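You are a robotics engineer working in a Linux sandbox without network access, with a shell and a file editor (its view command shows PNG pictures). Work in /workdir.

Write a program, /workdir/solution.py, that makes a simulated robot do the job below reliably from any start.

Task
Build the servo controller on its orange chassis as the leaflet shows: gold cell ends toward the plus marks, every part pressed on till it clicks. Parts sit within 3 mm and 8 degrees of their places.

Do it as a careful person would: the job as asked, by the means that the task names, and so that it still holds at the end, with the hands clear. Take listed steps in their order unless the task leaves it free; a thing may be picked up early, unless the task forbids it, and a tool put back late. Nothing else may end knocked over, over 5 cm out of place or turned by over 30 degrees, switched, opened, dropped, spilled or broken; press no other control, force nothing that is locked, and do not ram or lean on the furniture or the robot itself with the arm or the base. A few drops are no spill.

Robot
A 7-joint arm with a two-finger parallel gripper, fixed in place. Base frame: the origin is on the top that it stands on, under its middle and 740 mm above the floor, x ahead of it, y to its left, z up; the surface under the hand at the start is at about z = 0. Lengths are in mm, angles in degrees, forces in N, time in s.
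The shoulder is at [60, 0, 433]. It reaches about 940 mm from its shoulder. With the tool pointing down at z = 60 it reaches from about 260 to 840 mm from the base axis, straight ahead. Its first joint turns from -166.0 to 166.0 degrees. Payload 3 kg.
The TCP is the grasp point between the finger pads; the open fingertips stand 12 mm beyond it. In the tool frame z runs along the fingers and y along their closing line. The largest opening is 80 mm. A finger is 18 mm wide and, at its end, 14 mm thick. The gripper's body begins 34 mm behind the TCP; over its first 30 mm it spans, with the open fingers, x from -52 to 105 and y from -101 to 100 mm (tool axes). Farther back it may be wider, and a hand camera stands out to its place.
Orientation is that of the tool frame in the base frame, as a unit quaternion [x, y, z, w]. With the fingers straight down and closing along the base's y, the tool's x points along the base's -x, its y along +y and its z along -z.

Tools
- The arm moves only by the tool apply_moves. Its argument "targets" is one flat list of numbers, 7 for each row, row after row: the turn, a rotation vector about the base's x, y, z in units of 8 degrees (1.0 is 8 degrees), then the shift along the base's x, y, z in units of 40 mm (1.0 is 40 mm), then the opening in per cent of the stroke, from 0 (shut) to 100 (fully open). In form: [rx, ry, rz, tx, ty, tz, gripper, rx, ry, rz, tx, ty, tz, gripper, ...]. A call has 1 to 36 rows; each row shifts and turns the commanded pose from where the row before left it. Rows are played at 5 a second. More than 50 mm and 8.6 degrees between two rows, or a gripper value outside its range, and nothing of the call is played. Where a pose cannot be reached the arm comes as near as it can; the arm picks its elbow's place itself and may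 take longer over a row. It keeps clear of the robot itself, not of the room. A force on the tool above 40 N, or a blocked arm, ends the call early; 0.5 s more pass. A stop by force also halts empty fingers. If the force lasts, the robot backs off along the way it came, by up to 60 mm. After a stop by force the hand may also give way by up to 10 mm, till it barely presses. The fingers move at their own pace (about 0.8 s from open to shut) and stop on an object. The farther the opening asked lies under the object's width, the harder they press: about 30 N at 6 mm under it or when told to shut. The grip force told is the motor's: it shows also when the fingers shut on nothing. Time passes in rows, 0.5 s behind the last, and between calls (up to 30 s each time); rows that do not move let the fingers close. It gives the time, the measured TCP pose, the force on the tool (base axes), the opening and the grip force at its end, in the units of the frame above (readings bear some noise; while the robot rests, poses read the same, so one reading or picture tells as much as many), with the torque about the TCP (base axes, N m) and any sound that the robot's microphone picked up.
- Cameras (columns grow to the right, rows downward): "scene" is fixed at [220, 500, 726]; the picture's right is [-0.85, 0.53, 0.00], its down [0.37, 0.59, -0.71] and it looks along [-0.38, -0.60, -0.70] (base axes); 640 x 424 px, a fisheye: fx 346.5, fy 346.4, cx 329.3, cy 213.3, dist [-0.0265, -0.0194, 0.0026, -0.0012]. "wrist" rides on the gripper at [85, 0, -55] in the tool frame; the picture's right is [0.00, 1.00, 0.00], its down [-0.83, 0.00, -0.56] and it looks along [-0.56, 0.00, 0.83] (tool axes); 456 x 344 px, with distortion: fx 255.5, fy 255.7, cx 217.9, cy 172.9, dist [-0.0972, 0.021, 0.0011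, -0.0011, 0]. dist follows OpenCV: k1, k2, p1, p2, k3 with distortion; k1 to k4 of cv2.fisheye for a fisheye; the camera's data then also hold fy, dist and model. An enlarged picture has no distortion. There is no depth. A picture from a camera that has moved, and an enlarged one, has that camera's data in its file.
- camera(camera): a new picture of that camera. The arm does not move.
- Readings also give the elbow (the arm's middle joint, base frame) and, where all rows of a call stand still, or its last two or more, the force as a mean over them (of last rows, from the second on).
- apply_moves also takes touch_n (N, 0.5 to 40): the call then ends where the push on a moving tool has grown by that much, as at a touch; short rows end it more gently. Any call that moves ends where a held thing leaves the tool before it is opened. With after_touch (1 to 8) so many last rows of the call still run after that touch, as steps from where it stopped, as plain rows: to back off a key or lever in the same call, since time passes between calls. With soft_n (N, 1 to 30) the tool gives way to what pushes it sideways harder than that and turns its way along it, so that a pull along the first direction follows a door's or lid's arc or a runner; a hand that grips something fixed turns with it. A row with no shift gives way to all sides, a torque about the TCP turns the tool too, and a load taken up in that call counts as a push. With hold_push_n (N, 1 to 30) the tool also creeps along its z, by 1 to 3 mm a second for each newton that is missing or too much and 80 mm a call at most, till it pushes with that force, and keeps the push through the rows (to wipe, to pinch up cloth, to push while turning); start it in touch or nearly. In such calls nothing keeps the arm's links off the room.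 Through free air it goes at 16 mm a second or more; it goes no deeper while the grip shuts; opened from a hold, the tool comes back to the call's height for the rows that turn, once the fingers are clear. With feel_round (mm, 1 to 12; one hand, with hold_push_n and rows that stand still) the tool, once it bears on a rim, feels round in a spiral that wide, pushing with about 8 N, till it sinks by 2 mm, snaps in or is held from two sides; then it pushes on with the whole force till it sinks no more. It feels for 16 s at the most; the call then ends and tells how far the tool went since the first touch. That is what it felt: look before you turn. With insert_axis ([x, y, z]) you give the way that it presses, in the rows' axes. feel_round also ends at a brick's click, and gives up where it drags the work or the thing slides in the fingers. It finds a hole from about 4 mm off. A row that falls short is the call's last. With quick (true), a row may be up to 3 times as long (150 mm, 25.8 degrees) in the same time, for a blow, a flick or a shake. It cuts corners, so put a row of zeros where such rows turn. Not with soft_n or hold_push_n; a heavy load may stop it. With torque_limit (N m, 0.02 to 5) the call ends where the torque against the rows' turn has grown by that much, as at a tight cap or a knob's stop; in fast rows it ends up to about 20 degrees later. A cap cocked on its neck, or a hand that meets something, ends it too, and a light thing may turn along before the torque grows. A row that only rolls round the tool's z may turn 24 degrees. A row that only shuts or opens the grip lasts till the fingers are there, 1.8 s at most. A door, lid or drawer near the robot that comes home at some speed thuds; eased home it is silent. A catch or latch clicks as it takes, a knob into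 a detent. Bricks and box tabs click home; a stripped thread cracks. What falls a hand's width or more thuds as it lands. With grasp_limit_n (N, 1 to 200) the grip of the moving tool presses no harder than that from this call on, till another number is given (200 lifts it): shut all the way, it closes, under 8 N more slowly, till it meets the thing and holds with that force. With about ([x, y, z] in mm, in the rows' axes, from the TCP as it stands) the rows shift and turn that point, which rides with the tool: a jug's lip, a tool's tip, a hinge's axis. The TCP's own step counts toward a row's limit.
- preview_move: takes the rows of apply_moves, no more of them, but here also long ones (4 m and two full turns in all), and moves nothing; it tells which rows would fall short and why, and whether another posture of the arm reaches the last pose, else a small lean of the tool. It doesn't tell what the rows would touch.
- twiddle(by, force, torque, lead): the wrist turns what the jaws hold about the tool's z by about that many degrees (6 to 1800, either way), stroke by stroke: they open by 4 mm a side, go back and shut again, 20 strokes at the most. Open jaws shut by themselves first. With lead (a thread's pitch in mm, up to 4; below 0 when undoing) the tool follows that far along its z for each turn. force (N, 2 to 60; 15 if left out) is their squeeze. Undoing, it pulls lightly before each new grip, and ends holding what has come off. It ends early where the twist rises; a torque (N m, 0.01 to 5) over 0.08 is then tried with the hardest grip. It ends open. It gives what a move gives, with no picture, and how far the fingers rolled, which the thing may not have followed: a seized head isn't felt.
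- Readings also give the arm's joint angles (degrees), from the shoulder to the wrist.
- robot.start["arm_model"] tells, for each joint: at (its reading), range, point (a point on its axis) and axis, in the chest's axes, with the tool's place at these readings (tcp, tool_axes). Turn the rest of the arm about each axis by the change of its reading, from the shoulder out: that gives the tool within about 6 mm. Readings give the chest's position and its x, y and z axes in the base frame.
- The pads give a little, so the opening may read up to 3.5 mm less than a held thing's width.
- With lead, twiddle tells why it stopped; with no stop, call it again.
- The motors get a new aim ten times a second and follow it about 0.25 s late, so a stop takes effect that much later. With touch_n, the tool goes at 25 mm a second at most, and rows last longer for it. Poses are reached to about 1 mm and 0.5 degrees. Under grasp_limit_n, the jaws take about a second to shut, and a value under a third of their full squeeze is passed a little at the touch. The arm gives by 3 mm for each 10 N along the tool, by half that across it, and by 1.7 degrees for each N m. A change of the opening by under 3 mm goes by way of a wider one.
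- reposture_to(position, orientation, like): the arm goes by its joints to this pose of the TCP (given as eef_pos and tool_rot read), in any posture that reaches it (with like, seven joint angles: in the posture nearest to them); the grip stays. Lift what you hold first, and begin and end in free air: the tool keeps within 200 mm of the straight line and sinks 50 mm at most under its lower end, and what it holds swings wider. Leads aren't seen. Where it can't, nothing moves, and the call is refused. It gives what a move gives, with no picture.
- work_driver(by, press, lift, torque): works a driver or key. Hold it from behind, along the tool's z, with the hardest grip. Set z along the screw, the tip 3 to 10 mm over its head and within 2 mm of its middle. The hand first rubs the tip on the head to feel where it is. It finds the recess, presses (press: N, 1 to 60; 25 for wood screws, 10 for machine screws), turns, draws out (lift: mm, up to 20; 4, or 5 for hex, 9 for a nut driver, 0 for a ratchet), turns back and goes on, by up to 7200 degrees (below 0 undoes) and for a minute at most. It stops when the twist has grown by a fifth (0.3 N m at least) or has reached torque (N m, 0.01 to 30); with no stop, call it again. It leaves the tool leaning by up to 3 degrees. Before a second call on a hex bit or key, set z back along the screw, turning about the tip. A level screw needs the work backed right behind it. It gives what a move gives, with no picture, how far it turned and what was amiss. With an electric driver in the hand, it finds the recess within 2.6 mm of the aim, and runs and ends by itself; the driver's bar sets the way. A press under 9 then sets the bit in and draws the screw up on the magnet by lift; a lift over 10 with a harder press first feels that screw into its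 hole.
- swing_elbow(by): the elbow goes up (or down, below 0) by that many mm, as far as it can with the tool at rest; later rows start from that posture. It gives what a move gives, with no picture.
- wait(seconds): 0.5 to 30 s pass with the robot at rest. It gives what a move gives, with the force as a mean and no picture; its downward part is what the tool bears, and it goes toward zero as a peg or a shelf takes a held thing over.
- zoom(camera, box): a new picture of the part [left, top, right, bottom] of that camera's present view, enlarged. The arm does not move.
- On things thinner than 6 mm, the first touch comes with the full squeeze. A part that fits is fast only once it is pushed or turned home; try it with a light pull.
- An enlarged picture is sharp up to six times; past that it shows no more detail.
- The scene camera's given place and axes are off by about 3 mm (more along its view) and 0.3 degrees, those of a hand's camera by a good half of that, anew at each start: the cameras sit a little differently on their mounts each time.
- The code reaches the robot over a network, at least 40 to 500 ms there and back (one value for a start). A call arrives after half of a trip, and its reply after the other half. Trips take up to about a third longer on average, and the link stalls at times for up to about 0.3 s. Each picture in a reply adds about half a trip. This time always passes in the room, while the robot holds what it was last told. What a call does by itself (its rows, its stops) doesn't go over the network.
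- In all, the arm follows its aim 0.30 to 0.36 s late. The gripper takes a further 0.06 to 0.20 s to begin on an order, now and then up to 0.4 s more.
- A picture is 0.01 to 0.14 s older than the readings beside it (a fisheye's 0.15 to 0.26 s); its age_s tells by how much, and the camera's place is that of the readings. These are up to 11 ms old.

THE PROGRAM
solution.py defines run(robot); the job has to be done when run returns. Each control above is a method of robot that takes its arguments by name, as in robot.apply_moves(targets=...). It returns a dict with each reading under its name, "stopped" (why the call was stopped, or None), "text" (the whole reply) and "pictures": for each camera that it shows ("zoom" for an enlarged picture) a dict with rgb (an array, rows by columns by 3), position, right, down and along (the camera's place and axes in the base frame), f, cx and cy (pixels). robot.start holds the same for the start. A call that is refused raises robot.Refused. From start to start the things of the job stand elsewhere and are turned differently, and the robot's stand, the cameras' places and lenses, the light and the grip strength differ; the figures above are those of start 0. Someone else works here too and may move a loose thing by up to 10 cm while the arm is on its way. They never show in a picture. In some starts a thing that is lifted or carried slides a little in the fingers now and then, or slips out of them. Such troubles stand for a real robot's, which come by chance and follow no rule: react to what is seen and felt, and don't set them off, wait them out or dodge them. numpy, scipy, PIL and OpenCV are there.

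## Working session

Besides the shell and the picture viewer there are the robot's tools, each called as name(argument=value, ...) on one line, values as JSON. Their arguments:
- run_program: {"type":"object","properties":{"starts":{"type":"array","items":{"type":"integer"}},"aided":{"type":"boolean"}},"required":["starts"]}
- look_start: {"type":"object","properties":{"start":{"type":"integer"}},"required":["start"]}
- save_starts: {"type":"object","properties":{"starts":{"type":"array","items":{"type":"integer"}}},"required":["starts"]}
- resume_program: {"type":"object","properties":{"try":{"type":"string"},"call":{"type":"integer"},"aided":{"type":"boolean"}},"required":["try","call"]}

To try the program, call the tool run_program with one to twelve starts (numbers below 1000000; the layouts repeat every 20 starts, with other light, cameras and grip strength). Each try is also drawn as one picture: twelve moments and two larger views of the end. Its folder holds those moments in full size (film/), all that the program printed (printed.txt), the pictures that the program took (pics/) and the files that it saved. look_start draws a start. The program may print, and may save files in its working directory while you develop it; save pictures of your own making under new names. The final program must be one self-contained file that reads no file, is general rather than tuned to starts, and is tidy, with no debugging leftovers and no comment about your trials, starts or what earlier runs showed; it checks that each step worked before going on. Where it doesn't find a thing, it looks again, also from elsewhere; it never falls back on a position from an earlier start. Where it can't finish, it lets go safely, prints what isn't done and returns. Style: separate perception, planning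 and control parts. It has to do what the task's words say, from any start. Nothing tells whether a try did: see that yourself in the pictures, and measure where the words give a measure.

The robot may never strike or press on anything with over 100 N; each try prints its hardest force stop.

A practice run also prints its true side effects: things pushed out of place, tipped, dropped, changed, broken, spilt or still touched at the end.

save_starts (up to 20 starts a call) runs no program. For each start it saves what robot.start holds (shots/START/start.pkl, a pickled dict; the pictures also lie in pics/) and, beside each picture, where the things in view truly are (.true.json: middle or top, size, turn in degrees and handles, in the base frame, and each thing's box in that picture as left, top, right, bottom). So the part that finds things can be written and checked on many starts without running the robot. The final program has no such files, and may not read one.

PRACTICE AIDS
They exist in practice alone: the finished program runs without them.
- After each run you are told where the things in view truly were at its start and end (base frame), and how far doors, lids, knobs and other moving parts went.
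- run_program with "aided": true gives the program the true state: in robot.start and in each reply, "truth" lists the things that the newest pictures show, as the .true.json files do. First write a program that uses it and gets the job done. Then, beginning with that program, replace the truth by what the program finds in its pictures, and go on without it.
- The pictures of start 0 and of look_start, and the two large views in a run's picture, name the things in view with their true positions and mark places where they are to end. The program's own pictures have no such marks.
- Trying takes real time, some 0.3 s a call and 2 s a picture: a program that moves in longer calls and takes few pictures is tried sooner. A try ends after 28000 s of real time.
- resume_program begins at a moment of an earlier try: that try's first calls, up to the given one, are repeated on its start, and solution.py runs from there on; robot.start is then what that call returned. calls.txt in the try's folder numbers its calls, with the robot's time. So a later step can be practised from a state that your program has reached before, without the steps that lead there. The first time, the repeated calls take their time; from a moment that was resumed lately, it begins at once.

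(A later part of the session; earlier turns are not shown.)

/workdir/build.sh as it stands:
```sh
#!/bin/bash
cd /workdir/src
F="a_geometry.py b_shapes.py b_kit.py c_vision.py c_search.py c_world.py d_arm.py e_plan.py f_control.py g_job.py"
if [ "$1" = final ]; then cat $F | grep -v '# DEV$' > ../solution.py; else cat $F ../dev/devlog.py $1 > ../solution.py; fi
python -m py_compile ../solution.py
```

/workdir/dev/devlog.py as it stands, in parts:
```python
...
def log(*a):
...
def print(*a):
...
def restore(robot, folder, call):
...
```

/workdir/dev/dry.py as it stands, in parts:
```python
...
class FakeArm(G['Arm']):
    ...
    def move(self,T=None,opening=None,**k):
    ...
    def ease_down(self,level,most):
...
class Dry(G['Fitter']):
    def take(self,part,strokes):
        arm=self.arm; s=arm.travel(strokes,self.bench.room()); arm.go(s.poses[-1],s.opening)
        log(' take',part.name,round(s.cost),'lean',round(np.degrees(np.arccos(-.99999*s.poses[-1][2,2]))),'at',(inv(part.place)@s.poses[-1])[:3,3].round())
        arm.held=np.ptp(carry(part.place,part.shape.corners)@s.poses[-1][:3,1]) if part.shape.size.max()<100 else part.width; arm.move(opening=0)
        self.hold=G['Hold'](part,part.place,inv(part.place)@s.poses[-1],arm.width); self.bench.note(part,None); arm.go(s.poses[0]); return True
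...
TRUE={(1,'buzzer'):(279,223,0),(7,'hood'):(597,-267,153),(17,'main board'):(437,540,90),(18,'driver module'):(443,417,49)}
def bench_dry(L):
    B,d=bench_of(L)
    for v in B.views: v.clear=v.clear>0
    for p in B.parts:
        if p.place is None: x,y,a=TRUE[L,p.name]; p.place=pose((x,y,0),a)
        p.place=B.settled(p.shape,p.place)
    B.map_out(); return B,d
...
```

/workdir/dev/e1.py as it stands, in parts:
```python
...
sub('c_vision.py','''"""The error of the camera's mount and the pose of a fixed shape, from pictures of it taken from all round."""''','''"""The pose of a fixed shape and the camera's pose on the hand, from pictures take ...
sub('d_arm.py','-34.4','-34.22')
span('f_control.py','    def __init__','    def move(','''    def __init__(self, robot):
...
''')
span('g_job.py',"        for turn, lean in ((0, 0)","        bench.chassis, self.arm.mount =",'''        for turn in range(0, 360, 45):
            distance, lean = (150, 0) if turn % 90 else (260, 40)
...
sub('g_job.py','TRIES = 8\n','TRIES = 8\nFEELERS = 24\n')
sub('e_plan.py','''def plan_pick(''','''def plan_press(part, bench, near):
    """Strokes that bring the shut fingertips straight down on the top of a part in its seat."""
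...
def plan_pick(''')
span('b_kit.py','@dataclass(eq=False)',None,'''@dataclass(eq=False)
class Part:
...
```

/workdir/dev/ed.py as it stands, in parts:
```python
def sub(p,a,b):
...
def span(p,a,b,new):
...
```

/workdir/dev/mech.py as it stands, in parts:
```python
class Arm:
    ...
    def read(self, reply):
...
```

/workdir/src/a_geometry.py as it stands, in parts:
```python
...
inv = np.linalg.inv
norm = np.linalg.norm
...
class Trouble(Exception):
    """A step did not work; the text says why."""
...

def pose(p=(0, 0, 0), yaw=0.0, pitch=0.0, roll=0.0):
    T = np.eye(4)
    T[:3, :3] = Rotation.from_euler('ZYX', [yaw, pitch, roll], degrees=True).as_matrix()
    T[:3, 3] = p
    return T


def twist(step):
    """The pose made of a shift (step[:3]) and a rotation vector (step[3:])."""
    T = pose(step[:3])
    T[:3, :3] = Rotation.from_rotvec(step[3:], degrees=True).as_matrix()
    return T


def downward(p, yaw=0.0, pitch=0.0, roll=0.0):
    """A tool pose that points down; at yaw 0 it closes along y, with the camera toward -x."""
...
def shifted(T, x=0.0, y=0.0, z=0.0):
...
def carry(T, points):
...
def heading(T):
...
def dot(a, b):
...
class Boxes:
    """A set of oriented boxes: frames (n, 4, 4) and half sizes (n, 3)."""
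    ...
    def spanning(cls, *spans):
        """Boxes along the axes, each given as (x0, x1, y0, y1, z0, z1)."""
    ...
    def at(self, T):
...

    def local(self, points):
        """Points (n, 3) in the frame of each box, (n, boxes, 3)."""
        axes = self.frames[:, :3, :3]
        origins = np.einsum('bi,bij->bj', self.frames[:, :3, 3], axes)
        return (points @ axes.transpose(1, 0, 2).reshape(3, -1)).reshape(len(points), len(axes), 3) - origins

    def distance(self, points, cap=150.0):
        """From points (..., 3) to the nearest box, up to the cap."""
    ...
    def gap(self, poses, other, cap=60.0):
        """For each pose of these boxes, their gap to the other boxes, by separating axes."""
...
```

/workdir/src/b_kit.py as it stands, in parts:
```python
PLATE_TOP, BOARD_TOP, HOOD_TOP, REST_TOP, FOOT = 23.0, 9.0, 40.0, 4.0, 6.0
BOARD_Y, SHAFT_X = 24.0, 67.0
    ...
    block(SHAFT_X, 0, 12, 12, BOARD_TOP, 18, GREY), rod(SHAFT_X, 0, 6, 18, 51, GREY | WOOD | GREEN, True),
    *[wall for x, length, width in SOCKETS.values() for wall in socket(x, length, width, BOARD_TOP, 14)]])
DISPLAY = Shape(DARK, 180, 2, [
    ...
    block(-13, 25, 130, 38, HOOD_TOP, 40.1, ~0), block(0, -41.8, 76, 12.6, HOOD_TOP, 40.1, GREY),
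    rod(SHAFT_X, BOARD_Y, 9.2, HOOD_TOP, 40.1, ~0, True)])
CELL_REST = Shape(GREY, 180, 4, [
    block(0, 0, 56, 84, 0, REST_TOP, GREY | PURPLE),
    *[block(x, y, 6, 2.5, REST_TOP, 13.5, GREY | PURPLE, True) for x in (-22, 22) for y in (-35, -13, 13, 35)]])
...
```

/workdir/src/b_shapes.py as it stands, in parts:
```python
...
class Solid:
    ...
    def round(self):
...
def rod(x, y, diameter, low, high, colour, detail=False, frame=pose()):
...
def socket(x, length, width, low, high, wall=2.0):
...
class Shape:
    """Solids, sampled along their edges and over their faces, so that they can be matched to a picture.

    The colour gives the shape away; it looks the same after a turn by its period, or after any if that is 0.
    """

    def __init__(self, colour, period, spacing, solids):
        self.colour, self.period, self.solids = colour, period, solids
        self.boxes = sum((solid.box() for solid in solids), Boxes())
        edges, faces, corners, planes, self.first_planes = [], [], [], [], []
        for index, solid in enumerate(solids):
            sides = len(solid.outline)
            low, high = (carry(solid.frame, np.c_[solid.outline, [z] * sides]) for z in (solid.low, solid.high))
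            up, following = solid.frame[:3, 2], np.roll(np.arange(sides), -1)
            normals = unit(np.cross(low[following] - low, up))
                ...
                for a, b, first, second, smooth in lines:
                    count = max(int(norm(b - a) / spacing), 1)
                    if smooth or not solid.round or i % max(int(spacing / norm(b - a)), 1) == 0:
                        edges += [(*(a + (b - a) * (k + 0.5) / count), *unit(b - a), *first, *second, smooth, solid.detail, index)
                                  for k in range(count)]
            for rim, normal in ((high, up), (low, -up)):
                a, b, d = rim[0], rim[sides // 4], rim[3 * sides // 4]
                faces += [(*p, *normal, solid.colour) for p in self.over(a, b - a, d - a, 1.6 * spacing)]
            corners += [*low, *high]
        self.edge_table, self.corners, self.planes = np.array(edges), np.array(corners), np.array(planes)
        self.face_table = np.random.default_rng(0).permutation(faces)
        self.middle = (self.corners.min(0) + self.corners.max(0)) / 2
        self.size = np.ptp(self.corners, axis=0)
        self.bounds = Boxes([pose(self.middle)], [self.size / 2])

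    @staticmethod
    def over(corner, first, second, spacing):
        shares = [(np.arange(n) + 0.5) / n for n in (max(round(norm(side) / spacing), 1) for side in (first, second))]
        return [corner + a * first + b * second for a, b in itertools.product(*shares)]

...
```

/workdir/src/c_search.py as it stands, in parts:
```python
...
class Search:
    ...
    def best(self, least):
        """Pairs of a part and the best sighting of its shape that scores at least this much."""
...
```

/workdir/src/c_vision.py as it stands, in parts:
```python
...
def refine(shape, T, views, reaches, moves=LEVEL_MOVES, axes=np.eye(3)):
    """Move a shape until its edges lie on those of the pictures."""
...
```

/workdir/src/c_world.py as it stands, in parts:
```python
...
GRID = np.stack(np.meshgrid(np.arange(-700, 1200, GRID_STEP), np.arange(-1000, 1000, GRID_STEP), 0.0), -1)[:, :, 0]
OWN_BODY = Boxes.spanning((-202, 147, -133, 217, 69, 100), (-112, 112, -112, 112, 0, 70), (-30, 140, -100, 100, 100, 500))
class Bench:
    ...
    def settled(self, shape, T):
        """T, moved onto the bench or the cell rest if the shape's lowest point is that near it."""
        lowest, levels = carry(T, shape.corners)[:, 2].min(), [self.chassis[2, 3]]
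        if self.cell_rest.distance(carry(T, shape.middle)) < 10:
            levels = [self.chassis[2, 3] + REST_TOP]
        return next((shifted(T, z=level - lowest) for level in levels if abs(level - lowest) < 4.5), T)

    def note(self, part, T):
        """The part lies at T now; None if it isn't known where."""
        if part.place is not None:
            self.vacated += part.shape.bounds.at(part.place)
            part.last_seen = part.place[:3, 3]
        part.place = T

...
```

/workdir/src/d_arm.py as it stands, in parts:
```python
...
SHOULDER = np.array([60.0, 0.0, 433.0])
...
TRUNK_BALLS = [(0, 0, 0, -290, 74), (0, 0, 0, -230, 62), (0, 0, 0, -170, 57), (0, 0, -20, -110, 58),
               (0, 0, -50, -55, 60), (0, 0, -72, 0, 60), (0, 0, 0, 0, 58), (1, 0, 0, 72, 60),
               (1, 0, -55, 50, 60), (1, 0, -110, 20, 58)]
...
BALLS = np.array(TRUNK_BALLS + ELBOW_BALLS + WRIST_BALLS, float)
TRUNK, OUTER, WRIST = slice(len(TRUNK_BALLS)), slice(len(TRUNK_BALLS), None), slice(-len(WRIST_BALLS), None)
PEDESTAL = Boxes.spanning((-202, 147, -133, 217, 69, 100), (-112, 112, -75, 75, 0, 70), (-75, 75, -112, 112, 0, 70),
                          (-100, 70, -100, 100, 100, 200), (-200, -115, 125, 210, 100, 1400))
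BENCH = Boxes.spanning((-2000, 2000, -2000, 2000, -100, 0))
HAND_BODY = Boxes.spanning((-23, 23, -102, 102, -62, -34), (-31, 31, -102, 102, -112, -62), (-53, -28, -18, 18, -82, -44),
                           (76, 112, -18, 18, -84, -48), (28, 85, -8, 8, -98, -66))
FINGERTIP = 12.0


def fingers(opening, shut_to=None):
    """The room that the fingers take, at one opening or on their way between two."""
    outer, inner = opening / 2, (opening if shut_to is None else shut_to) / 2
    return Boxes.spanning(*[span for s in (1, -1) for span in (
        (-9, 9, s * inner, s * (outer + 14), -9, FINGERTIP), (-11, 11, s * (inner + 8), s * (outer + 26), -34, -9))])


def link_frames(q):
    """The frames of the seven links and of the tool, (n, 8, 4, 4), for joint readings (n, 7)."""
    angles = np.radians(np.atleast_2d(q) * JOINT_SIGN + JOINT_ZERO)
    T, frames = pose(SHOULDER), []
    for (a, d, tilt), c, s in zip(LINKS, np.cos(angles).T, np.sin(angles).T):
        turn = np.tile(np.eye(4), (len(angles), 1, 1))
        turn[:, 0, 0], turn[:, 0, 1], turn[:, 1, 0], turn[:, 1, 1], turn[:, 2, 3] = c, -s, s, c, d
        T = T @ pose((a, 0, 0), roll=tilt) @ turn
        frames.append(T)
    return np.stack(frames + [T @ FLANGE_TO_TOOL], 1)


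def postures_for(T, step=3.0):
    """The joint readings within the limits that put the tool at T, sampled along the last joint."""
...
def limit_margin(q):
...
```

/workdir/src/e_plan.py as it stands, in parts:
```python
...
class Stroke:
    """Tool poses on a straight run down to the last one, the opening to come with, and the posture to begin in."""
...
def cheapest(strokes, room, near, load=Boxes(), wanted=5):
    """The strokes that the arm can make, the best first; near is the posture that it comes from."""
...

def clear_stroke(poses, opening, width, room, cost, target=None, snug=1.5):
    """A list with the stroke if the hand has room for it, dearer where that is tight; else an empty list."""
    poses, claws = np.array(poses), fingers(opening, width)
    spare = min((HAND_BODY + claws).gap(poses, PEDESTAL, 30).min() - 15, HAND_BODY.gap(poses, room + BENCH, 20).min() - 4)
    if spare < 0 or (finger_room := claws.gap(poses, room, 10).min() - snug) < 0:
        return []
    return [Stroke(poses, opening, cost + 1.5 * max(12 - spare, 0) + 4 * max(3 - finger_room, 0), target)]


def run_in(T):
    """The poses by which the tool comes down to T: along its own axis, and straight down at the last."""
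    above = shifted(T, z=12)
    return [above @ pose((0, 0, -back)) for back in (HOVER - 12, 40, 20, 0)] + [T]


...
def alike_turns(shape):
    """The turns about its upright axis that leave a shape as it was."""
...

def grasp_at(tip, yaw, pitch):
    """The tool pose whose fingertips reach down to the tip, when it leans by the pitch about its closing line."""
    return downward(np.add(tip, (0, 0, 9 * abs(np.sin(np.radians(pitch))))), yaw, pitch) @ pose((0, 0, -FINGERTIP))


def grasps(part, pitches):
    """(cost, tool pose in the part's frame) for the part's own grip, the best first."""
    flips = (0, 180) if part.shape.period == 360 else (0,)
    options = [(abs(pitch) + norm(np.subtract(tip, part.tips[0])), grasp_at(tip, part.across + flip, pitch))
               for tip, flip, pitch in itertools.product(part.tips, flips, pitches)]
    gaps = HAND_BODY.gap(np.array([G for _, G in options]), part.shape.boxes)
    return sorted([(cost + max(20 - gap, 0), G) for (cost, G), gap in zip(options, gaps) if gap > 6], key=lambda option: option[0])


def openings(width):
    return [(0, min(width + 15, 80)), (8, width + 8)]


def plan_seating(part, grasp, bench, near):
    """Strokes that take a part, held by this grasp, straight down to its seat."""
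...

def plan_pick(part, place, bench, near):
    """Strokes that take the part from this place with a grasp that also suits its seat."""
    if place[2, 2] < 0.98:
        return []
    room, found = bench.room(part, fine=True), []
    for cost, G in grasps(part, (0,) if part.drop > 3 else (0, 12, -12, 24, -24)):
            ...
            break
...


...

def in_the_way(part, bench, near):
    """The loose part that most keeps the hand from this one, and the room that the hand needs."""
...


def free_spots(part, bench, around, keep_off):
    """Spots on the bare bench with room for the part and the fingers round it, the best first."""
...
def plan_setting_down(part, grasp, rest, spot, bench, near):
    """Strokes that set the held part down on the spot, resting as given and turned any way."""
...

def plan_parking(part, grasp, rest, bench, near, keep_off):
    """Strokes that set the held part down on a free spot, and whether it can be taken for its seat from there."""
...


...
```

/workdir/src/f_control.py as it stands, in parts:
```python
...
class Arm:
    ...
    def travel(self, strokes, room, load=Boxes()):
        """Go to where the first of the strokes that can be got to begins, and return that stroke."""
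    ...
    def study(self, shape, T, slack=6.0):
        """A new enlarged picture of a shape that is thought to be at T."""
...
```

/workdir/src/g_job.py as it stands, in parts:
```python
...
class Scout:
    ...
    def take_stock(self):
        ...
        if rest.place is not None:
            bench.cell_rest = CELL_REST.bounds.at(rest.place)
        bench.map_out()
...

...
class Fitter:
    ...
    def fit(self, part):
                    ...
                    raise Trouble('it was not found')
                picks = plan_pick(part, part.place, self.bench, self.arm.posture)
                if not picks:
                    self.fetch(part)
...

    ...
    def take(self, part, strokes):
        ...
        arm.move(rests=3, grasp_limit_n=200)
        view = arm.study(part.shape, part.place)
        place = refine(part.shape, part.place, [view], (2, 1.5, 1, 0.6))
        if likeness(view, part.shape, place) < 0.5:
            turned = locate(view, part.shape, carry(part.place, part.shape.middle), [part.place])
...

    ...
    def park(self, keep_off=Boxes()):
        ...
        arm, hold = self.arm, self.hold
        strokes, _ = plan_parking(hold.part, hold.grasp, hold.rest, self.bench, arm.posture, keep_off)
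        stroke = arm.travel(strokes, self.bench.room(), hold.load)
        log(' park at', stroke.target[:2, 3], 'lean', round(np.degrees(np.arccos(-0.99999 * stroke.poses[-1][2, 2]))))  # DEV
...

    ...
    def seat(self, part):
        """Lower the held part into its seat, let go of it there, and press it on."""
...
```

```bash
cd /workdir/dev; export OMP_NUM_THREADS=1; export PYTHONPATH=.:$PYTHONPATH; cp -r ../src ../src_bak4; cat > /tmp/e.py <<'EOF'
from ed import *
# geometry: poses in batches
span('a_geometry.py','def pose(p=','def twist','''def pose(p=(0, 0, 0), yaw=0.0, pitch=0.0, roll=0.0):
    """A pose, or as many as the arguments hold."""
    angles = np.stack(np.broadcast_arrays(yaw, pitch, roll), -1)
    T = np.zeros((*np.broadcast_shapes(np.shape(p)[:-1], angles.shape[:-1]), 4, 4))
    T[..., :3, :3] = Rotation.from_euler('ZYX', angles, degrees=True).as_matrix()
    T[..., :3, 3], T[..., 3, 3] = p, 1
    return T


''')
sub('d_arm.py','(76, 112, -18, 18, -84, -48), (28, 85, -8, 8, -98, -66))','(76, 107, -18, 18, -84, -48), (28, 85, -8, 8, -98, -57))')
span('d_arm.py','FINGERTIP = 12.0','def link_frames','''FINGERTIP = 12.0
PADS = Boxes.spanning((-7, 7, -40, 40, -5, FINGERTIP - 2))


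def finger(inner, outer):
    """The room that the finger on the side of +y takes while its pad goes from the outer place to the inner."""
    return Boxes.spanning((-9, 9, inner, outer + 14, -9, FINGERTIP), (-11, 11, inner + 8, outer + 26, -34, -9))


def fingers(opening, shut_to=None):
    """The room that the fingers take, at one opening or on their way between two."""
    one = finger((opening if shut_to is None else shut_to) / 2, opening / 2)
    return one + one.at(pose(yaw=180))


''')
# shapes: handle
sub('b_shapes.py','''    The colour gives the shape away; it looks the same after a turn by its period, or after any if that is 0.
    """

    def __init__(self, colour, period, spacing, solids):''','''    The colour gives the shape away; it looks the same after a turn by its period, or after any if that is 0. It can be held
    by its handle, which is a slice of its solids; the pads must then cover some of the core.
    """

    def __init__(self, colour, period, spacing, solids, handle=slice(None)):''')
sub('b_shapes.py','''            corners += [*low, *high]
''','''            corners.append(np.vstack([low, high]))
''')
sub('b_shapes.py','np.array(edges), np.array(corners), np.array(planes)','np.array(edges), np.vstack(corners), np.array(planes)')
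sub('b_shapes.py','''        self.bounds = Boxes([pose(self.middle)], [self.size / 2])
''','''        self.bounds = Boxes([pose(self.middle)], [self.size / 2])
        self.handle = np.vstack(corners[handle])
        self.handle_middle, half = (self.handle.min(0) + self.handle.max(0)) / 2, np.ptp(self.handle, axis=0) / 2
        self.axis = solids[0].frame[:3, 2] if solids[0].round else None
        self.core = Boxes([pose(self.handle_middle)], [(half - 2) * (1 if self.axis is None else abs(self.axis))])
''')
sub('b_kit.py','for wall in socket(x, length, width, BOARD_TOP, 14)]])','for wall in socket(x, length, width, BOARD_TOP, 14)]], handle=slice(2))')
sub('b_kit.py','rod(SHAFT_X, BOARD_Y, 9.2, HOOD_TOP, 40.1, ~0, True)])','rod(SHAFT_X, BOARD_Y, 9.2, HOOD_TOP, 40.1, ~0, True)], handle=slice(1, 2))')
sub('g_job.py','bench.cell_rest = CELL_REST.bounds.at(rest.place)','bench.cell_rest = CELL_REST.boxes.at(rest.place)')
span('c_world.py','        lowest, levels = carry(T, shape.corners)','    def note(','''        on_rest = self.cell_rest.distance(carry(T, shape.middle) * (1, 1, 0) + (0, 0, REST_TOP / 2)) == 0
        error = self.chassis[2, 3] + on_rest * REST_TOP - carry(T, shape.corners)[:, 2].min()
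        return shifted(T, z=error) if abs(error) < 4.5 else T

''')
span('e_plan.py','def clear_stroke','def run_in','''def tightness(body_room, finger_room):
    return 1.5 * np.maximum(12 - body_room, 0) + 4 * np.maximum(3 - finger_room, 0)


def body_room(poses, room):
    """How much further than it must the hand's body is from everything, at each pose."""
    return np.minimum(HAND_BODY.gap(poses, PEDESTAL, 20) - 6, HAND_BODY.gap(poses, room + BENCH, 20) - 3)


def clear_stroke(poses, opening, width, room, cost, target=None, snug=1.2):
    """A list with the stroke if the hand has room for it, dearer where that is tight; else an empty list."""
    poses, claws = np.array(poses), fingers(opening, width)
    spare = min(body_room(poses, room).min(), claws.gap(poses, PEDESTAL, 20).min() - 6)
    if spare < 0 or (finger_room := claws.gap(poses, room, 10).min() - snug) < 0:
        return []
    too_close = (HAND_BODY + claws).gap(poses[0], PEDESTAL, 20)[0] < 12
    return [] if too_close else [Stroke(poses, opening, cost + tightness(spare, finger_room), target)]


''')
span('e_plan.py','def grasp_at','def grasps','''def grasp_at(tip, yaw, pitch):
    """The tool pose whose fingertips reach down to the tip, when it leans by the pitch about its closing line."""
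    lift = np.multiply.outer(9 * abs(np.sin(np.radians(pitch))), (0, 0, 1))
    return downward(tip + lift, yaw, pitch) @ pose((0, 0, -FINGERTIP))


def squeezed(shape, place, tools):
    """The poses of a shape once the pads have shut on it with the tool at these poses, and how far that turns it."""
    line, middle = tools[..., :3, 1], carry(place, shape.handle_middle)
    flattest = place[:3, abs(place[2, :3]).argmin()]
    turn = (np.degrees(np.arctan2(line[..., 1], line[..., 0]) - np.arctan2(flattest[1], flattest[0])) + 45) % 90 - 45
    if shape.axis is not None and abs(place[2, :3] @ shape.axis) > 0.9:
        turn = 0 * turn
    centred = middle + line * dot(tools[..., :3, 3] - middle, line)[..., None]
    return pose(centred, turn) @ pose(-middle) @ place, turn


''')
span('e_plan.py','def plan_pick','def in_the_way','''def seating_grasps(part, bench, near):
    """(cost, tool pose in the part's frame) for the best grasps by which the part can be taken to its seat."""
    found = []
    for cost, G in grasps(part, (0,) if part.drop > 3 else (0, 12, -12, 24, -24, 34)):
        found += [(cost + seating.cost, G) for seating in plan_seating(part, G, bench, near)[:1]]
        if len(found) == 8:
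            break
    return sorted(found, key=lambda option: option[0])


def plan_pick(part, place, grips, bench, near):
    """Strokes that take the part from this place by one of the grips."""
    room, found = bench.room(part, fine=True), []
    for cost, G in grips if place[2, 2] > 0.98 else []:
        if found and found[0].cost < cost + 10:
            break
        found += cheapest([stroke for turn in alike_turns(part.shape) for extra, opening in openings(part.width)
                           for stroke in clear_stroke(run_in(place @ turn @ G), opening, part.width, room, cost + extra)], room, near)
        found.sort(key=lambda stroke: stroke.cost)
    return found


def rate_grasps(shape, place, room, knobs):
    """Tool poses, openings, widths and costs for rows of (yaw, pitch, shift back, shift aside, height, play)."""
    yaw, pitch, back, aside, height, play = knobs.T
    handle, middle = carry(place, shape.handle), carry(place, shape.handle_middle)
    tips = pose((*middle[:2], handle[:, 2].min()), yaw) @ pose(np.c_[back, aside, height])
    tools = grasp_at(tips[:, :3, 3], yaw, pitch)
    line, (held, turn) = tools[:, :3, 1], squeezed(shape, place, tools)
    opening = 2 * abs(line @ handle.T - dot(line, tools[:, :3, 3])[:, None]).max(1) + play
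    width = np.ptp(np.einsum('ni,nij->nj', line, held[:, :3, :3]) @ shape.handle.T, axis=1)
    pads = [tools @ pose(yaw=side) @ pose(np.outer(apart / 2, (0, 1, 0))) for side in (0, 180) for apart in (opening, width)]
    finger_room = finger(0, 0).gap(np.concatenate(pads), room, 6).reshape(4, -1).min(0) - 1.3
    spare = body_room(tools, room + shape.boxes.at(place))
    bite = -PADS.gap(inv(held) @ tools, shape.core, 10)
    free = shape.core.gap(held, room, 5) - 1
    faults = np.maximum(-np.array([finger_room, spare - 0.1, bite, free, 80 - opening]), 0).sum(0)
    cost = (0.5 * abs(pitch) + abs(turn) * shape.size.max() / 16 + 0.5 * abs(back) + 2.5 * abs(aside) + 0.1 * width
            + 6 * np.maximum(5 - bite, 0) + 0.5 * height + 15 - play + tightness(spare, finger_room))
    return tools, opening, width, cost + 1000 * (faults > 0) + 100 * faults


def rough_picks(part, room, near):
    """Strokes that take the part as it lies by any grasp: in each sector of yaw and pitch, a random walk seeks the best."""
    random, reach = np.random.default_rng(0), part.shape.core.halves.max() + 8
    start = heading(part.place @ pose(pitch=90 * (abs(part.place[2, 0]) > 0.7)))
    knobs = np.array([(start + yaw, pitch, 0, 0, 4, 12) for yaw in range(0, 360, 15) for pitch in (-27, -14, 0, 14, 27, 38, 48)])
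    low, high = (knobs * (1, 1, 0, 0, 0, 0) + ends for ends in ((-8, -7, -reach, -9, 2, 6), (8, 7, reach, 9, 25, 15)))
    room = room.around(part.place[:3, 3], 260)
    costs = rate_grasps(part.shape, part.place, room, knobs)[3]
    for spread in np.geomspace(0.4, 0.04, 45):
        trial = np.clip(knobs + spread * (high - low) * random.normal(size=knobs.shape) * (random.random(knobs.shape) < 0.5), low, high)
        trial_costs = rate_grasps(part.shape, part.place, room, trial)[3]
        knobs, costs = np.where((trial_costs < costs)[:, None], trial, knobs), np.minimum(trial_costs, costs)
    return cheapest([stroke for T, opening, width, cost in zip(*rate_grasps(part.shape, part.place, room, knobs)) if cost < 1000
                     for stroke in clear_stroke(run_in(T), opening, width, room, cost)], room, near)


''')
sub('e_plan.py','''    room = room.around(part.place[:3, 3], 260)
    costs = rate_grasps(part.shape, part.place, room, knobs)[3]''','''    nearby = room.around(part.place[:3, 3], 260)
    costs = rate_grasps(part.shape, part.place, nearby, knobs)[3]''')
sub('e_plan.py','rate_grasps(part.shape, part.place, room, trial)','rate_grasps(part.shape, part.place, nearby, trial)')
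sub('e_plan.py','zip(*rate_grasps(part.shape, part.place, room, knobs))','zip(*rate_grasps(part.shape, part.place, nearby, knobs))')
sub('a_geometry.py','''    def local(self, points):''','''    def around(self, point, radius):
        near = norm(np.maximum(abs(self.local(point[None])[0]) - self.halves, 0), axis=1) < radius
        return Boxes(self.frames[near], self.halves[near])

    def local(self, points):''')
span('e_plan.py','def plan_parking',None,'''def plan_parking(part, grasp, rest, grips, bench, near, keep_off):
    """Strokes that set the held part down on a free spot, and whether it can be taken by one of the grips from there."""
    fallback = []
    for spot in free_spots(part, bench, link_frames(near)[0, 7, :3, 3] * (1, 1, 0), keep_off):
        puts = plan_setting_down(part, grasp, rest, spot, bench, near)
        good = list(itertools.islice((put for put in puts if plan_pick(part, put.target, grips[:3], bench, put.posture)), 2))
        if good:
            return good, True
        fallback = fallback or puts
    return fallback, False


def plan_fetch(part, bench, near, keep_off):
    """Strokes that take the part with any grasp by which it can be set down where it is easy to take for its seat."""
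    picks, grips = rough_picks(part, bench.room(part, fine=True), near), seating_grasps(part, bench, near)
    for pick in picks[:3]:
        held = squeezed(part.shape, part.place, pick.poses[-1])[0]
        if plan_parking(part, inv(held) @ pick.poses[-1], held, grips, bench, pick.posture, keep_off)[1]:
            return [pick]
    return picks
''')
sub('g_job.py','''                picks = plan_pick(part, part.place, self.bench, self.arm.posture)
''','''                grips = seating_grasps(part, self.bench, self.arm.posture)
                if not grips:
                    raise Trouble('the hand cannot get to its seat')
                picks = plan_pick(part, part.place, grips, self.bench, self.arm.posture)
''')
sub('g_job.py','''        strokes, _ = plan_parking(hold.part, hold.grasp, hold.rest, self.bench, arm.posture, keep_off)
''','''        grips = seating_grasps(hold.part, self.bench, arm.posture)
        strokes, _ = plan_parking(hold.part, hold.grasp, hold.rest, grips, self.bench, arm.posture, keep_off)
''')
sub('g_job.py','''        view = arm.study(part.shape, part.place)
        place = refine(part.shape, part.place, [view], (2, 1.5, 1, 0.6))
        if likeness''','''        part.place = squeezed(part.shape, part.place, arm.tool)[0]
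        view = arm.study(part.shape, part.place)
        place = refine(part.shape, part.place, [view], (2, 1.5, 1, 0.6))
        if likeness''')
s=open('dry.py').read()
s=s.replace("        arm.held=np.ptp(","        part.place=squeezed(part.shape,part.place,s.poses[-1])[0]\n        arm.held=np.ptp(")
s=s.replace("def bench_dry(L):","RESTS={16:(228.5,-113.5,91),18:(208.7,-20.2,38),9:(126,-156,-45)}\ndef bench_dry(L):")
s=s.replace("    for p in B.parts:\n        if p.place is None","    if L in RESTS: B.cell_rest=CELL_REST.boxes.at(pose((*RESTS[L][:2],0),RESTS[L][2]))\n    elif len(B.cell_rest.frames): B.cell_rest=CELL_REST.boxes.at(B.cell_rest.frames[0]@pose(-CELL_REST.middle))\n    for p in B.parts:\n        if p.place is None")
open('dry.py','w').write(s)
EOF
python /tmp/e.py; cat > t20.py <<'EOF'
from dry import *
def upto(B,name):
    for p in B.parts:
        if p.name.startswith(name): return p
        p.place=B.chassis@p.seat; p.fitted=True
if __name__=='__main__':
  for L,name in ((1,'disp'),(11,'main'),(15,'relay'),(16,'fuse'),(18,'second'),(7,'disp'),(0,'hood'),(0,'knob')):
    B,d=bench_dry(L); part=upto(B,name); builtins.print(L,name,part.place[:3,3],heading(part.place),(inv(B.chassis)@part.place)[:3,3]); t=time.time()
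    picks=rough_picks(part,B.room(part,fine=True),FakeArm(d['aim']).posture); builtins.print('  t',time.time()-t)
    for s in picks[:3]:
        T=s.poses[-1]; held,turn=squeezed(part.shape,part.place,T)
        builtins.print(f'  cost {s.cost:.0f} yaw {heading(T):.0f} lean {np.degrees(np.arccos(-.9999*T[2,2])):.0f} camup {T[2,0]>0} open {s.opening:.0f} turn {turn:.0f}',(held-part.place)[:2,3],'tip',carry(inv(held)@T,(0,0,12)),'bite',-PADS.gap(inv(held)@T,part.shape.core),s.posture.round())
EOF
timeout 500 python t20.py
```

```text
1 disp [  2.16 241.72   0.04] 164.9188602541927 [-319.93  -95.83    0.  ]
  t 0.6752939224243164
  cost 100 yaw -101 lean 36 camup True open 44 turn 4 [-0.51  0.1 ] tip [-0.    0.   12.91] bite [4.31] [ 82.  27.  12. 148.   5.  41.  10.]
  cost 109 yaw -98 lean 34 camup True open 45 turn 7 [-0.45  0.06] tip [ 0.    0.65 13.91] bite [3.05] [ 82.  26.  12. 150.   3.  38.  10.]
  cost 116 yaw 88 lean 21 camup False open 46 turn 14 [-0.37  0.01] tip [  0.   -13.2    5.16] bite [5.45] [  66.   25.   25.  157.  -26.   22. -152.]
11 main [ 412.78 -173.76    0.3 ] 58.89197286011216 [ 81.2  144.71   0.  ]
  t 1.3891072273254395
  cost 124 yaw 58 lean 8 camup True open 78 turn -1 [-3.63  2.25] tip [38.32  0.    4.96] bite [1.01] [ 25.  34. -36. 144.  84.  27.  34.]
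  cost 124 yaw -119 lean 2 camup True open 72 turn 2 [-0.82  0.45] tip [33.53  0.    2.29] bite [2.87] [-11.  27.  -5. 151.  22.   2. -98.]
  cost 152 yaw -121 lean 17 camup False open 69 turn 1 [-1.46  0.86] tip [60.12 -0.    5.31] bite [1.84] [ -10.   27.   -7.  144.   78.   20. -152.]
15 relay [168.53  11.26  -0.01] 24.53917648334523 [-161.16 -101.54    0.  ]
  t 0.9260478019714355
16 fuse [209.01 182.45  -0.21] 15.10525229992005 [-132.36  -60.88    0.  ]
  t 1.1689565181732178
  cost 113 yaw -112 lean 43 camup True open 28 turn -37 [ 0. -0.] tip [-0.    7.81  9.11] bite [3.84] [ 69.  32. -10. 141.  -1.  49.  -8.]
  cost 120 yaw -114 lean 42 camup True open 29 turn -39 [ 0.09 -0.04] tip [-0.    7.82  7.99] bite [3.97] [ 69.  32. -10. 142.   0.  48.  -8.]
18 second [192.39  -0.84   4.38] -141.40603382353493 [164.26 -83.81   4.  ]
  t 1.3768806457519531
7 disp [162.1   90.55  -0.2 ] 43.03245470996634 [-199.62  -91.06    0.  ]
  t 0.8645803928375244
  cost 220 yaw 166 lean 42 camup True open 54 turn 33 [1.2  4.77] tip [-0.   -7.88 15.53] bite [0.67] [ 47.  28. -23. 160.  52.  45. -17.]
0 hood [ 369.4  -402.07    0.13] 153.29864141969455 [351.8   99.72   0.  ]
  t 0.5961015224456787
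  cost 19 yaw 153 lean 1 camup False open 27 turn 0 [0. 0.] tip [ 0.   -5.   42.02] bite [12.] [ -1.  41. -45. 130.  58.  33. -65.]
  cost 23 yaw -27 lean 1 camup False open 28 turn 0 [0.02 0.04] tip [ 0.27 -5.   42.52] bite [11.52] [ 20.  68. -68. 127.  84.  60. 106.]
  cost 24 yaw -27 lean 11 camup True open 29 turn 0 [0. 0.] tip [-0.19 -5.   43.67] bite [11.66] [ -1.  38. -44. 134.  81.  27.  94.]
0 knob [ 131.56 -353.4     0.13] 1.9195070193024772 [ 303.51 -138.2     0.  ]
  t 0.6352896690368652
  cost 21 yaw 77 lean 1 camup True open 33 turn -0 [0. 0.] tip [ 0.   -0.    2.13] bite [6.97] [-29.  33. -34. 149.  80.  19. -35.]
  cost 21 yaw -61 lean 1 camup False open 33 turn 0 [0. 0.] tip [0.   0.   2.11] bite [6.97] [-25.  35. -37. 148.  82.  20. 103.]
  cost 22 yaw -135 lean 1 camup False open 33 turn 0 [0. 0.] tip [-0.  0.  2.] bite [7.] [  -1.   52.  -56.  148.   95.   41. -185.]
```

```bash
cd /workdir/dev; export OMP_NUM_THREADS=1; export PYTHONPATH=.:$PYTHONPATH; cat > t22.py <<'EOF'
from t20 import *
import lib
def terms(q,hand,room):
    frames = link_frames(q)
    on_link = frames[:, BALLS[:, 0].astype(int)]
    centres, radii = np.einsum('nbij,bj->nbi', on_link[..., :3, :3], BALLS[:, 1:4]) + on_link[..., :3, 3], BALLS[:, 4]
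    w = norm(centres[:, WRIST, None] - centres[:, None, TRUNK], axis=-1) - radii[WRIST, None] - radii[TRUNK]
    tt = np.einsum('nbi,nij->nbj', centres[:, TRUNK] - frames[:, None, 7, :3, 3], frames[:, 7, :3, :3])
    return np.c_[limit_margin(q)-1.5,w.min((1,2))-14,(hand.distance(tt) - radii[TRUNK]).min(1)-28,((room + PEDESTAL + BENCH).distance(centres[:, OUTER]) - radii[OUTER]).min(1)-15]
def explain(B,part):
    room=B.room(part,fine=True); got=[]
    old=lib.rate_grasps
    def spy(*a): r=old(*a); got.append((r,a[3])); return r
    lib.rate_grasps=spy; rough_picks(part,room,np.zeros(7)); lib.rate_grasps=old
    (Ts,os,ws,cs),K=got[-1]
    for i in cs.argsort()[:8]:
        T,o,w=Ts[i],os[i],ws[i]; P=np.array(run_in(T))
        builtins.print(round(cs[i]),K[i].round(1),'body',body_room(P,room).round(1),'fing',fingers(o,w).gap(P,room,10).round(1),len(clear_stroke(P,o,w,room,0)))
        for X in P[[0,2,4]]:
            q=postures_for(X)
            if len(q): t=terms(q,HAND_BODY+fingers(o),room); j=t.min(1).argmax(); builtins.print('      ',len(q),t[j].round(),q[j].round())
if __name__=='__main__':
  for L,name in ((15,'relay'),(18,'second')):
    B,d=bench_dry(L); part=upto(B,name); explain(B,part)
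EOF
timeout 500 python t22.py
```

```text
68 [365.   41.  -10.    0.1  10.3  15. ] body [14.  14.  14.   9.4  5.3] fing [10.  10.  10.  10.   7.6] 1
       36 [11. 85.  8. 78.] [ 77.  43. -46. 162.  59.  54. -41.]
       43 [  6.  65. -29.  55.] [ 15.  33.  -4. 167.  16.  23. -11.]
       52 [  8.  52. -43.  33.] [ 16.  40.  -2. 164.  25.  17. -17.]
69 [369.1  34.   -2.   -0.1   9.2   8.6] body [14.  14.  14.   4.   0.2] fing [10.  10.  10.  10.   7.1] 1
       44 [ 5. 60. -4. 78.] [ 68.  31. -38. 167.  55.  36. -38.]
       56 [  3.  38. -38.  64.] [ -1.  31.   0. 170. -25.  14.  16.]
       67 [  4.  33. -47.  42.] [  8.  40.  -1. 168.  -3.   6.   1.]
74 [366.8  42.6  -8.4  -0.2  10.9  14.3] body [14.  14.  14.   9.1  1. ] fing [10.  10.  10.  10.   6.6] 1
       36 [14. 97. 14. 29.] [ 97.  65. -56. 158.  73.  77. -50.]
       38 [  9.  77. -24.  53.] [ 40.  36. -17. 163.  41.  32. -29.]
       46 [ 14.  64. -39. -27.] [109.  84. -45. 157.  95.  92. -53.]
74 [361.7  41.5  -5.    0.   11.2  11. ] body [14.  14.  14.  13.7  5.8] fing [10.  10.  10.  10.   7.2] 1
       36 [14. 96. 14. 35.] [ 98.  70. -58. 158.  77.  83. -50.]
       36 [ 12.  78. -23.  53.] [ 68.  46. -35. 160.  67.  50. -44.]
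       48 [ 14.  65. -38.  30.] [ 62.  50. -28. 158.  72.  46. -47.]
80 [358.   43.6  -3.5   0.5  10.5  11. ] body [14.  14.  14.  14.   5.7] fing [10.  10.  10.  10.   6.2] 1
       36 [17. 45. 20. 56.] [-98.  80.  58. 156. -78.  92.  55.]
       38 [  8.  82. -18.  47.] [ -8.  33.   5. 164.  -6.  27.   7.]
       40 [ 17.  71. -33.  25.] [ 86.  68. -42. 155.  85.  74. -50.]
86 [357.   33.5  -2.2  -3.3  10.1  14.7] body [14.  14.  14.  12.5  1. ] fing [10.  10.  10.  10.   8.1] 1
       44 [ 7. 59. -6. 78.] [ 89.  51. -55. 165.  77.  62. -47.]
       59 [  5.  18. -41.  65.] [-33.  34.  12. 167. -55.  20.  40.]
       71 [  4.  31. -49.  41.] [ -4.  40.   1. 169. -11.   5.  10.]
96 [347.5  42.2   0.3   0.1   7.9   7.5] body [14.  14.  14.   7.4  3.5] fing [10.  10.  10.  10.   7.2] 1
       36 [ 16. 104.  16.  55.] [ 91.  75. -58. 157.  80.  91. -47.]
       38 [ 15.  82. -21.  46.] [ 88.  71. -50. 157.  86.  84. -47.]
       49 [ 17.  70. -34.  26.] [ 73.  62. -39. 156.  84.  68. -47.]
110 [347.5  43.5  -5.    6.6   8.1  12. ] body [14.  14.  14.   4.7  4.1] fing [10. 10. 10. 10. 10.] 1
       36 [ 16. 106.  16.  73.] [ 84.  64. -56. 157.  75.  81. -44.]
       35 [ 14.  80. -21.  45.] [ 54.  44. -32. 159.  66.  51. -38.]
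       45 [ 15.  68. -35.  25.] [ 40.  46. -19. 157.  65.  41. -38.]
103 [25.6 31.   0.9  0.   3.3 15. ] body [14.  14.   9.1 -0.2  0.6] fing [10.  10.  10.  10.   3.6] 0
       44 [ 8. 63.  6. 13.] [ 94.  44. -50. 165.  68.  45. -56.]
       58 [  3.  50. -22.  45.] [ 27.  32. -10. 170.   5.  10. -14.]
       71 [ 10.  68. -27.  19.] [  11.   55.    8.  138.  148.  -21. -155.]
122 [23.8 32.6  0.  -0.   5.2 10.4] body [14.  14.  13.1  3.2  2.8] fing [10.  10.  10.  10.   5.4] 1
       43 [11. 12. 11. 35.] [-96.  83.  62. 162. -93.  99.  43.]
       52 [  5.  60. -19.  45.] [ 41.  34. -14. 167.  37.  16. -35.]
       66 [  6.  48. -26.  27.] [ 20.  39.  -9. 167. -10.   7.  -2.]
156 [16.6 34.  -3.4  4.8  2.   8. ] body [14.  14.  13.9  9.6  1.3] fing [10.  10.  10.   8.6  2.4] 1
       36 [11. 17. 11. 69.] [-75.  50.  54. 162. -74.  62.  43.]
       52 [  6.  64. -21.  45.] [ 34.  33. -11. 166.  33.  18. -29.]
       59 [  6.  72. -29.   5.] [   1.   57.   14.  136.  146.  -26. -149.]
162 [193.3  -7.  -13.5   8.5   2.    9.8] body [14.  14.   8.2  5.8  5.8] fing [10.  10.  10.   4.9 -6.8] 0
       60 [10. 50.  4. 78.] [ 18.  25.   0. 162. 142.   1.  43.]
       73 [11. 37.  3. 50.] [ 21.  36.  -5. 157. 152.   7.  31.]
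       81 [11. 30.  7. 27.] [ 72.  52. -28. 162. 131.  35.  82.]
227 [-12.3  34.9  -4.6   0.5   3.6  10. ] body [14.  14.  14.  14.   4.5] fing [10.  10.  10.   9.7  3.9] 1
       35 [12. 20. 15. 14.] [-100.   63.   57.  160.  -77.   70.   55.]
       49 [  5.  68. -18.  39.] [-19.  31.   7. 167. -12.  17.  13.]
       58 [  4.  75. -27.  25.] [ -25.   59.   22.  136.  144.  -28. -137.]
227 [-11.5  33.2  -5.3   0.2   2.5  12.6] body [14.  14.  14.  10.6  0.6] fing [10.  10.  10.   9.6  2.9] 1
       39 [10. 76.  9. 62.] [ 78.  48. -54. 162.  73.  59. -44.]
       57 [  5.  50. -22.  43.] [-26.  32.   8. 167. -30.  16.  25.]
       63 [  6.  46. -30.  28.] [-10.  39.   4. 166.   5.   7.   1.]
242 [  1.6  41.  -32.7  -8.5   2.    9.4] body [14.  14.  14.  10.   1.4] fing [10.  10.  10.   6.5  2.4] 1
       35 [11. 87.  7. 51.] [ 66.  41. -43. 162.  56.  49. -41.]
       43 [  6.  66. -30.  37.] [  2.  33.  -3. 166.  -0.  21.  -2.]
       49 [  9.  52. -42.  27.] [ 15.  42.  -4. 163.  30.  18. -23.]
1195 [35.  36.6  6.9 -7.1  4.8 10.5] body [14.  14.   7.8 -2.  -0.7] fing [10.  10.  10.   8.7  1.5] 0
       35 [14. 28. 28. 65.] [-70.  58.  59. 159. -79.  76.  37.]
       43 [ 6. 74. -0. 32.] [ 37.  33. -16. 166.  -0.  18. -14.]
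       52 [11. 64. -8.  8.] [ 51.  44. -16. 161.  43.  17. -44.]
```

```bash
cd /workdir; cat > dev/exp3.py <<'EOF'

def run(robot):
    arm, bench = restore(robot, '029_start33', 139)
    room = bench.room()
    for y, yaw, pitch, z in ((0, 0, 46, 22), (0, 0, 40, 22), (0, 0, 33, 22), (0, 0, 46, 45), (0, 0, 30, 70), (0, 25, 40, 22), (40, 0, 44, 22), (-40, 0, 44, 22), (0, 180, -28, 22), (0, 180, 0, 22), (0, 180, -15, 22), (0, 90, 0, 22), (0, 0, 10, 60)):
            T = downward((300, y, z), yaw, pitch)
            try:
                st = cheapest([Stroke(np.array([shifted(T, z=110), shifted(T, z=60)]), 40, 0)], room, arm.posture)
                arm.travel(st, room)
            except Trouble as e:
                log(y, yaw, pitch, 'no', e); continue
            d = np.array([-1, 0, 0.])
            def probe(first, step, n):
                rows = [0, 0, 0, 0, 0, -110 / 40, 50] + [0, 0, 0, *(d * first / 40), 50] + [0, 0, 0, *(d * step / 40), 50] * n
                r = arm.robot.preview_move(targets=[float(x) for x in rows])['text']
                m = re.search(r'\(row (\d+): ([^;]*;[^;]*)', r)
                return (first + (int(m[1]) - 3) * step, m[2]) if m else (None, r[:80])
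            s, why = probe(0, 5, 34)
            if s is not None and s >= 0:
                s2, why2 = probe(s - 3, 1, 12)
                s, why = (s, why) if s2 is None else (s2, why2)
                E = shifted(T, *(d * s))
                c = np.array([SHOULDER + b[1:4] for b in TRUNK_BALLS[:3]])
                log(y, yaw, pitch, z, E[:2, 3], why, 'ped', HAND_BODY.gap(E, PEDESTAL, 90), 'trunk', HAND_BODY.distance(carry(inv(E), c)) - BALLS[:3, 4], arm.posture)
            else:
                log(y, yaw, pitch, s, why)
EOF
./build.sh ../dev/exp3.py
```

```text
(no output)
```

resume_program(try="029_start33", call=139)

```text
start 33: the program ran to its end; ended at 152 s after 45 calls; force stops 0; side effects: none; picture: runs/031_start33/film.png
truly, at the start (base frame, mm): main board middle [410.0, 362.0, 26.0], turned -104.0 degrees; display module middle [313.0, 414.0, 9.0], turned 41.0 degrees; driver module middle [361.0, 180.0, 11.0], turned 172.0 degrees; relay middle [231.0, 325.0, 11.0], turned -140.0 degrees; fuse middle [40.0, 319.0, 10.0], turned 98.0 degrees; terminal block middle [117.0, 302.0, 10.0], turned -169.0 degrees; lithium cell middle [450.0, 81.0, 9.0], turned -103.0 degrees; lithium cell middle [397.0, 112.0, 9.0], turned -87.0 degrees; controller hood middle [356.0, -136.0, 29.0], turned -96.0 degrees; knob middle [243.0, -106.0, 9.0], turned 39.0 degrees; servo controller leaflet middle [592.0, 109.0, 133.0], turned -92.0 degrees; joint servo middle [282.0, 580.0, 16.0], turned 96.0 degrees
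truly, at the end (base frame, mm): main board middle [410.0, 362.0, 26.0], turned -104.0 degrees; display module middle [313.0, 414.0, 9.0], turned 41.0 degrees; driver module middle [361.0, 180.0, 11.0], turned 172.0 degrees; relay middle [231.0, 325.0, 11.0], turned -140.0 degrees; fuse middle [40.0, 319.0, 10.0], turned 98.0 degrees; terminal block middle [117.0, 302.0, 10.0], turned -169.0 degrees; lithium cell middle [450.0, 81.0, 9.0], turned -103.0 degrees; lithium cell middle [397.0, 112.0, 9.0], turned -87.0 degrees; controller hood middle [356.0, -136.0, 29.0], turned -96.0 degrees; knob middle [243.0, -106.0, 9.0], turned 39.0 degrees; cell rest middle [195.0, -30.0, 7.0], turned -90.0 degrees; servo controller leaflet middle [592.0, 109.0, 133.0], turned -92.0 degrees
```

```bash
cd /workdir; sed 's/np.float64//g' runs/031_start33/log.txt | cut -c1-220
```

```text
[109] 0 0 46 22 [183.   0.] the arm would meet the robot's body; short by 4.0 mm and 0.0 degrees ped [19.7] trunk [ 9.9 47.2 93. ] [ 14.3  19.9 -12.7 151.    5.7  55.8  -4.8]
[109] 0 0 40 22 [195.   0.] the arm would meet the robot's body; short by 4.0 mm and 0.0 degrees ped [19.1] trunk [11.3 50.8 93. ] [ 14.7  16.4 -13.  155.4   5.5  48.9  -4.4]
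[109] 0 0 33 22 [208.   0.] the arm would meet the robot's body; short by 4.0 mm and 0.0 degrees ped [15.8] trunk [13.3 53.7 93. ] [ 14.9  12.9 -13.2 160.1   5.5  40.6  -4.3]
[109] 0 0 46 45 [188.   0.] the arm would meet the robot's body; short by 3.0 mm and 0.0 degrees ped [39.3] trunk [15.1 38.3 81.7] [ 17.7  15.4 -16.2 152.1   5.2  59.2  -4.4]
[109] 0 0 30 70 [218.   0.] the arm would meet the robot's body; short by 4.0 mm and 0.0 degrees ped [57.5] trunk [18.  35.1 69.4] [ 97.2  40.7 -82.5 160.4  48.6  63.6 -36.7]
[109] 0 25 40 22 [196.   0.] the arm would meet the robot's body; short by 3.0 mm and 0.0 degrees ped [11.5] trunk [ 9.7 49.  92.2] [ 87.6  46.5 -62.5 154.   42.4  59.  -47.8]
[109] 40 0 44 22 [185.  40.] the arm would meet the robot's body; short by 4.0 mm and 0.0 degrees ped [18.3] trunk [11.2 49.  93. ] [ 78.3  43.4 -59.9 148.8  46.2  70.8 -30.7]
[109] -40 0 44 22 [180. -40.] the arm would meet the robot's body; short by 4.0 mm and 0.0 degrees ped [14.8] trunk [ 6.4 45.3 91.5] [ 68.1  46.6 -60.7 149.1  41.9  67.5 -39.3]
[109] 0 180 -28 22 [180.   0.] the arm would meet the robot's body; short by 4.0 mm and 0.0 degrees ped [6.9] trunk [35.8 77.6 93. ] [ -77.7   30.7   62.4  160.5  -47.4   46.7 -146.1]
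[109] 0 180 0 22 [203.   0.] the arm would meet the robot's body; short by 4.0 mm and 0.0 degrees ped [3.] trunk [24.1 69.5 93. ] [   5.9   18.1  -19.   156.2 -137.    -8.9  -54.8]
[109] 0 180 -15 22 [184.   0.] the arm would meet the robot's body; short by 3.0 mm and 0.0 degrees ped [-2.8] trunk [24.1 66.8 93. ] [  19.3   30.5  -24.7  141.7 -155.2  -27.5  -27.5]
[109] 0 90 0 22 [255.   0.] the arm would meet the robot's body; short by 3.0 mm and 0.0 degrees ped [6.] trunk [19.4 53.8 93. ] [   9.    18.2  -22.6  157.  -132.2   -9.    30.2]
[109] 0 0 10 60 [252.   0.] the arm would meet the robot's body; short by 3.0 mm and 0.0 degrees ped [26.8] trunk [22.5 47.5 86.5] [  19.4   19.9  -23.6  146.3 -163.7  -26.3 -198.9]
```

```bash
cd /workdir; cat > dev/exp3.py <<'EOF'

def run(robot):
    arm, bench = restore(robot, '029_start33', 139)
    room = bench.room()
    spots = GRID[::4, ::4][bench.wood[::4, ::4]]
    r = norm(spots - (60, 0, 0), axis=1)
    spots = spots[(r > 380) & (r < 600)]
    spots = spots[(-(room + OWN_BODY).distance(spots + (0, 0, 20), 300)).argsort()[:40:4]]
    log(spots)
    arm.move(opening=20)
    for pitch in (0, -34, -40, -47, -55, 48, 54, 60, 66):
        st = []
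        for spot in spots:
            for yaw in range(0, 360, 30):
                T = downward(spot, yaw, pitch)
                low = 40 - (HAND_BODY + fingers(20)).gap(shifted(T, z=40), BENCH, 100)[0]
                st += clear_stroke([shifted(T, z=low + z) for z in (70, 30, 5)], 20, 20, room, 0, shifted(T, z=low))
        try:
            s = arm.travel(cheapest(st, room, arm.posture), room)
        except Trouble as e:
            log(pitch, e); continue
        arm.move(shifted(s.target, z=12), touch_n=3)
        arm.move(rests=2)
        arm.ease_down(s.target[2, 3] - 16, 1.5)
        log(pitch, 'touch z', arm.tool[2, 3] - bench.chassis[2, 3], 'model', round(s.target[2, 3], 1), arm.force, 'lean', np.degrees(np.arccos(-0.99999 * arm.tool[2, 2])))
        arm.move(s.poses[0])
EOF
./build.sh ../dev/exp3.py
```

```text
(no output)
```

resume_program(try="029_start33", call=139)

```text
start 33: the program ran to its end; ended at 438 s after 210 calls; force stops 0; side effects: none; picture: runs/032_start33/film.png
truly, at the start (base frame, mm): main board middle [410.0, 362.0, 26.0], turned -104.0 degrees; display module middle [313.0, 414.0, 9.0], turned 41.0 degrees; driver module middle [361.0, 180.0, 11.0], turned 172.0 degrees; relay middle [231.0, 325.0, 11.0], turned -140.0 degrees; fuse middle [40.0, 319.0, 10.0], turned 98.0 degrees; terminal block middle [117.0, 302.0, 10.0], turned -169.0 degrees; lithium cell middle [450.0, 81.0, 9.0], turned -103.0 degrees; lithium cell middle [397.0, 112.0, 9.0], turned -87.0 degrees; controller hood middle [356.0, -136.0, 29.0], turned -96.0 degrees; knob middle [243.0, -106.0, 9.0], turned 39.0 degrees; servo controller leaflet middle [592.0, 109.0, 133.0], turned -92.0 degrees; joint servo middle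 [282.0, 580.0, 16.0], turned 96.0 degrees
truly, at the end (base frame, mm): main board middle [410.0, 362.0, 26.0], turned -104.0 degrees; fuse middle [40.0, 319.0, 10.0], turned 98.0 degrees; terminal block middle [117.0, 302.0, 10.0], turned -169.0 degrees; controller hood middle [356.0, -136.0, 29.0], turned -96.0 degrees; knob middle [243.0, -106.0, 9.0], turned 39.0 degrees; thumb nut middle [200.0, 565.0, 7.0], turned -90.0 degrees; index pin middle [195.0, 635.0, 33.0], turned -90.0 degrees; pin stand middle [195.0, 635.0, 11.0], turned -90.0 degrees; joint servo middle [282.0, 580.0, 16.0], turned 96.0 degrees; joint servo middle [278.0, 645.0, 16.0], turned -84.0 degrees; counterweight middle [365.0, 625.0, 7.0], turned -90.0 degrees; arm turret middle [279.0, 791.0, 53.0], turned to -90.0 degrees (shut -135.0, open 45.0); lower arm link middle [322.0, 790.0, 132.0], turned to 25.0 degrees (shut -20.0, open 40.0); forearm link middle [397.0, 790.0, 113.0], turned to 25.0 degrees (shut -30.0, open 45.0)
truly, parts that move: arm turret turns from -135 (shut) to 45 (open) degrees: -90 at the start, -90 to -90 on the way, -90 at the end; lower arm link turns from -20 (shut) to 40 (open) degrees: 25 at the start, 25 to 25 on the way, 25 at the end; forearm link turns from -30 (shut) to 45 (open) degrees: 25 at the start, 25 to 25 on the way, 25 at the end
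```

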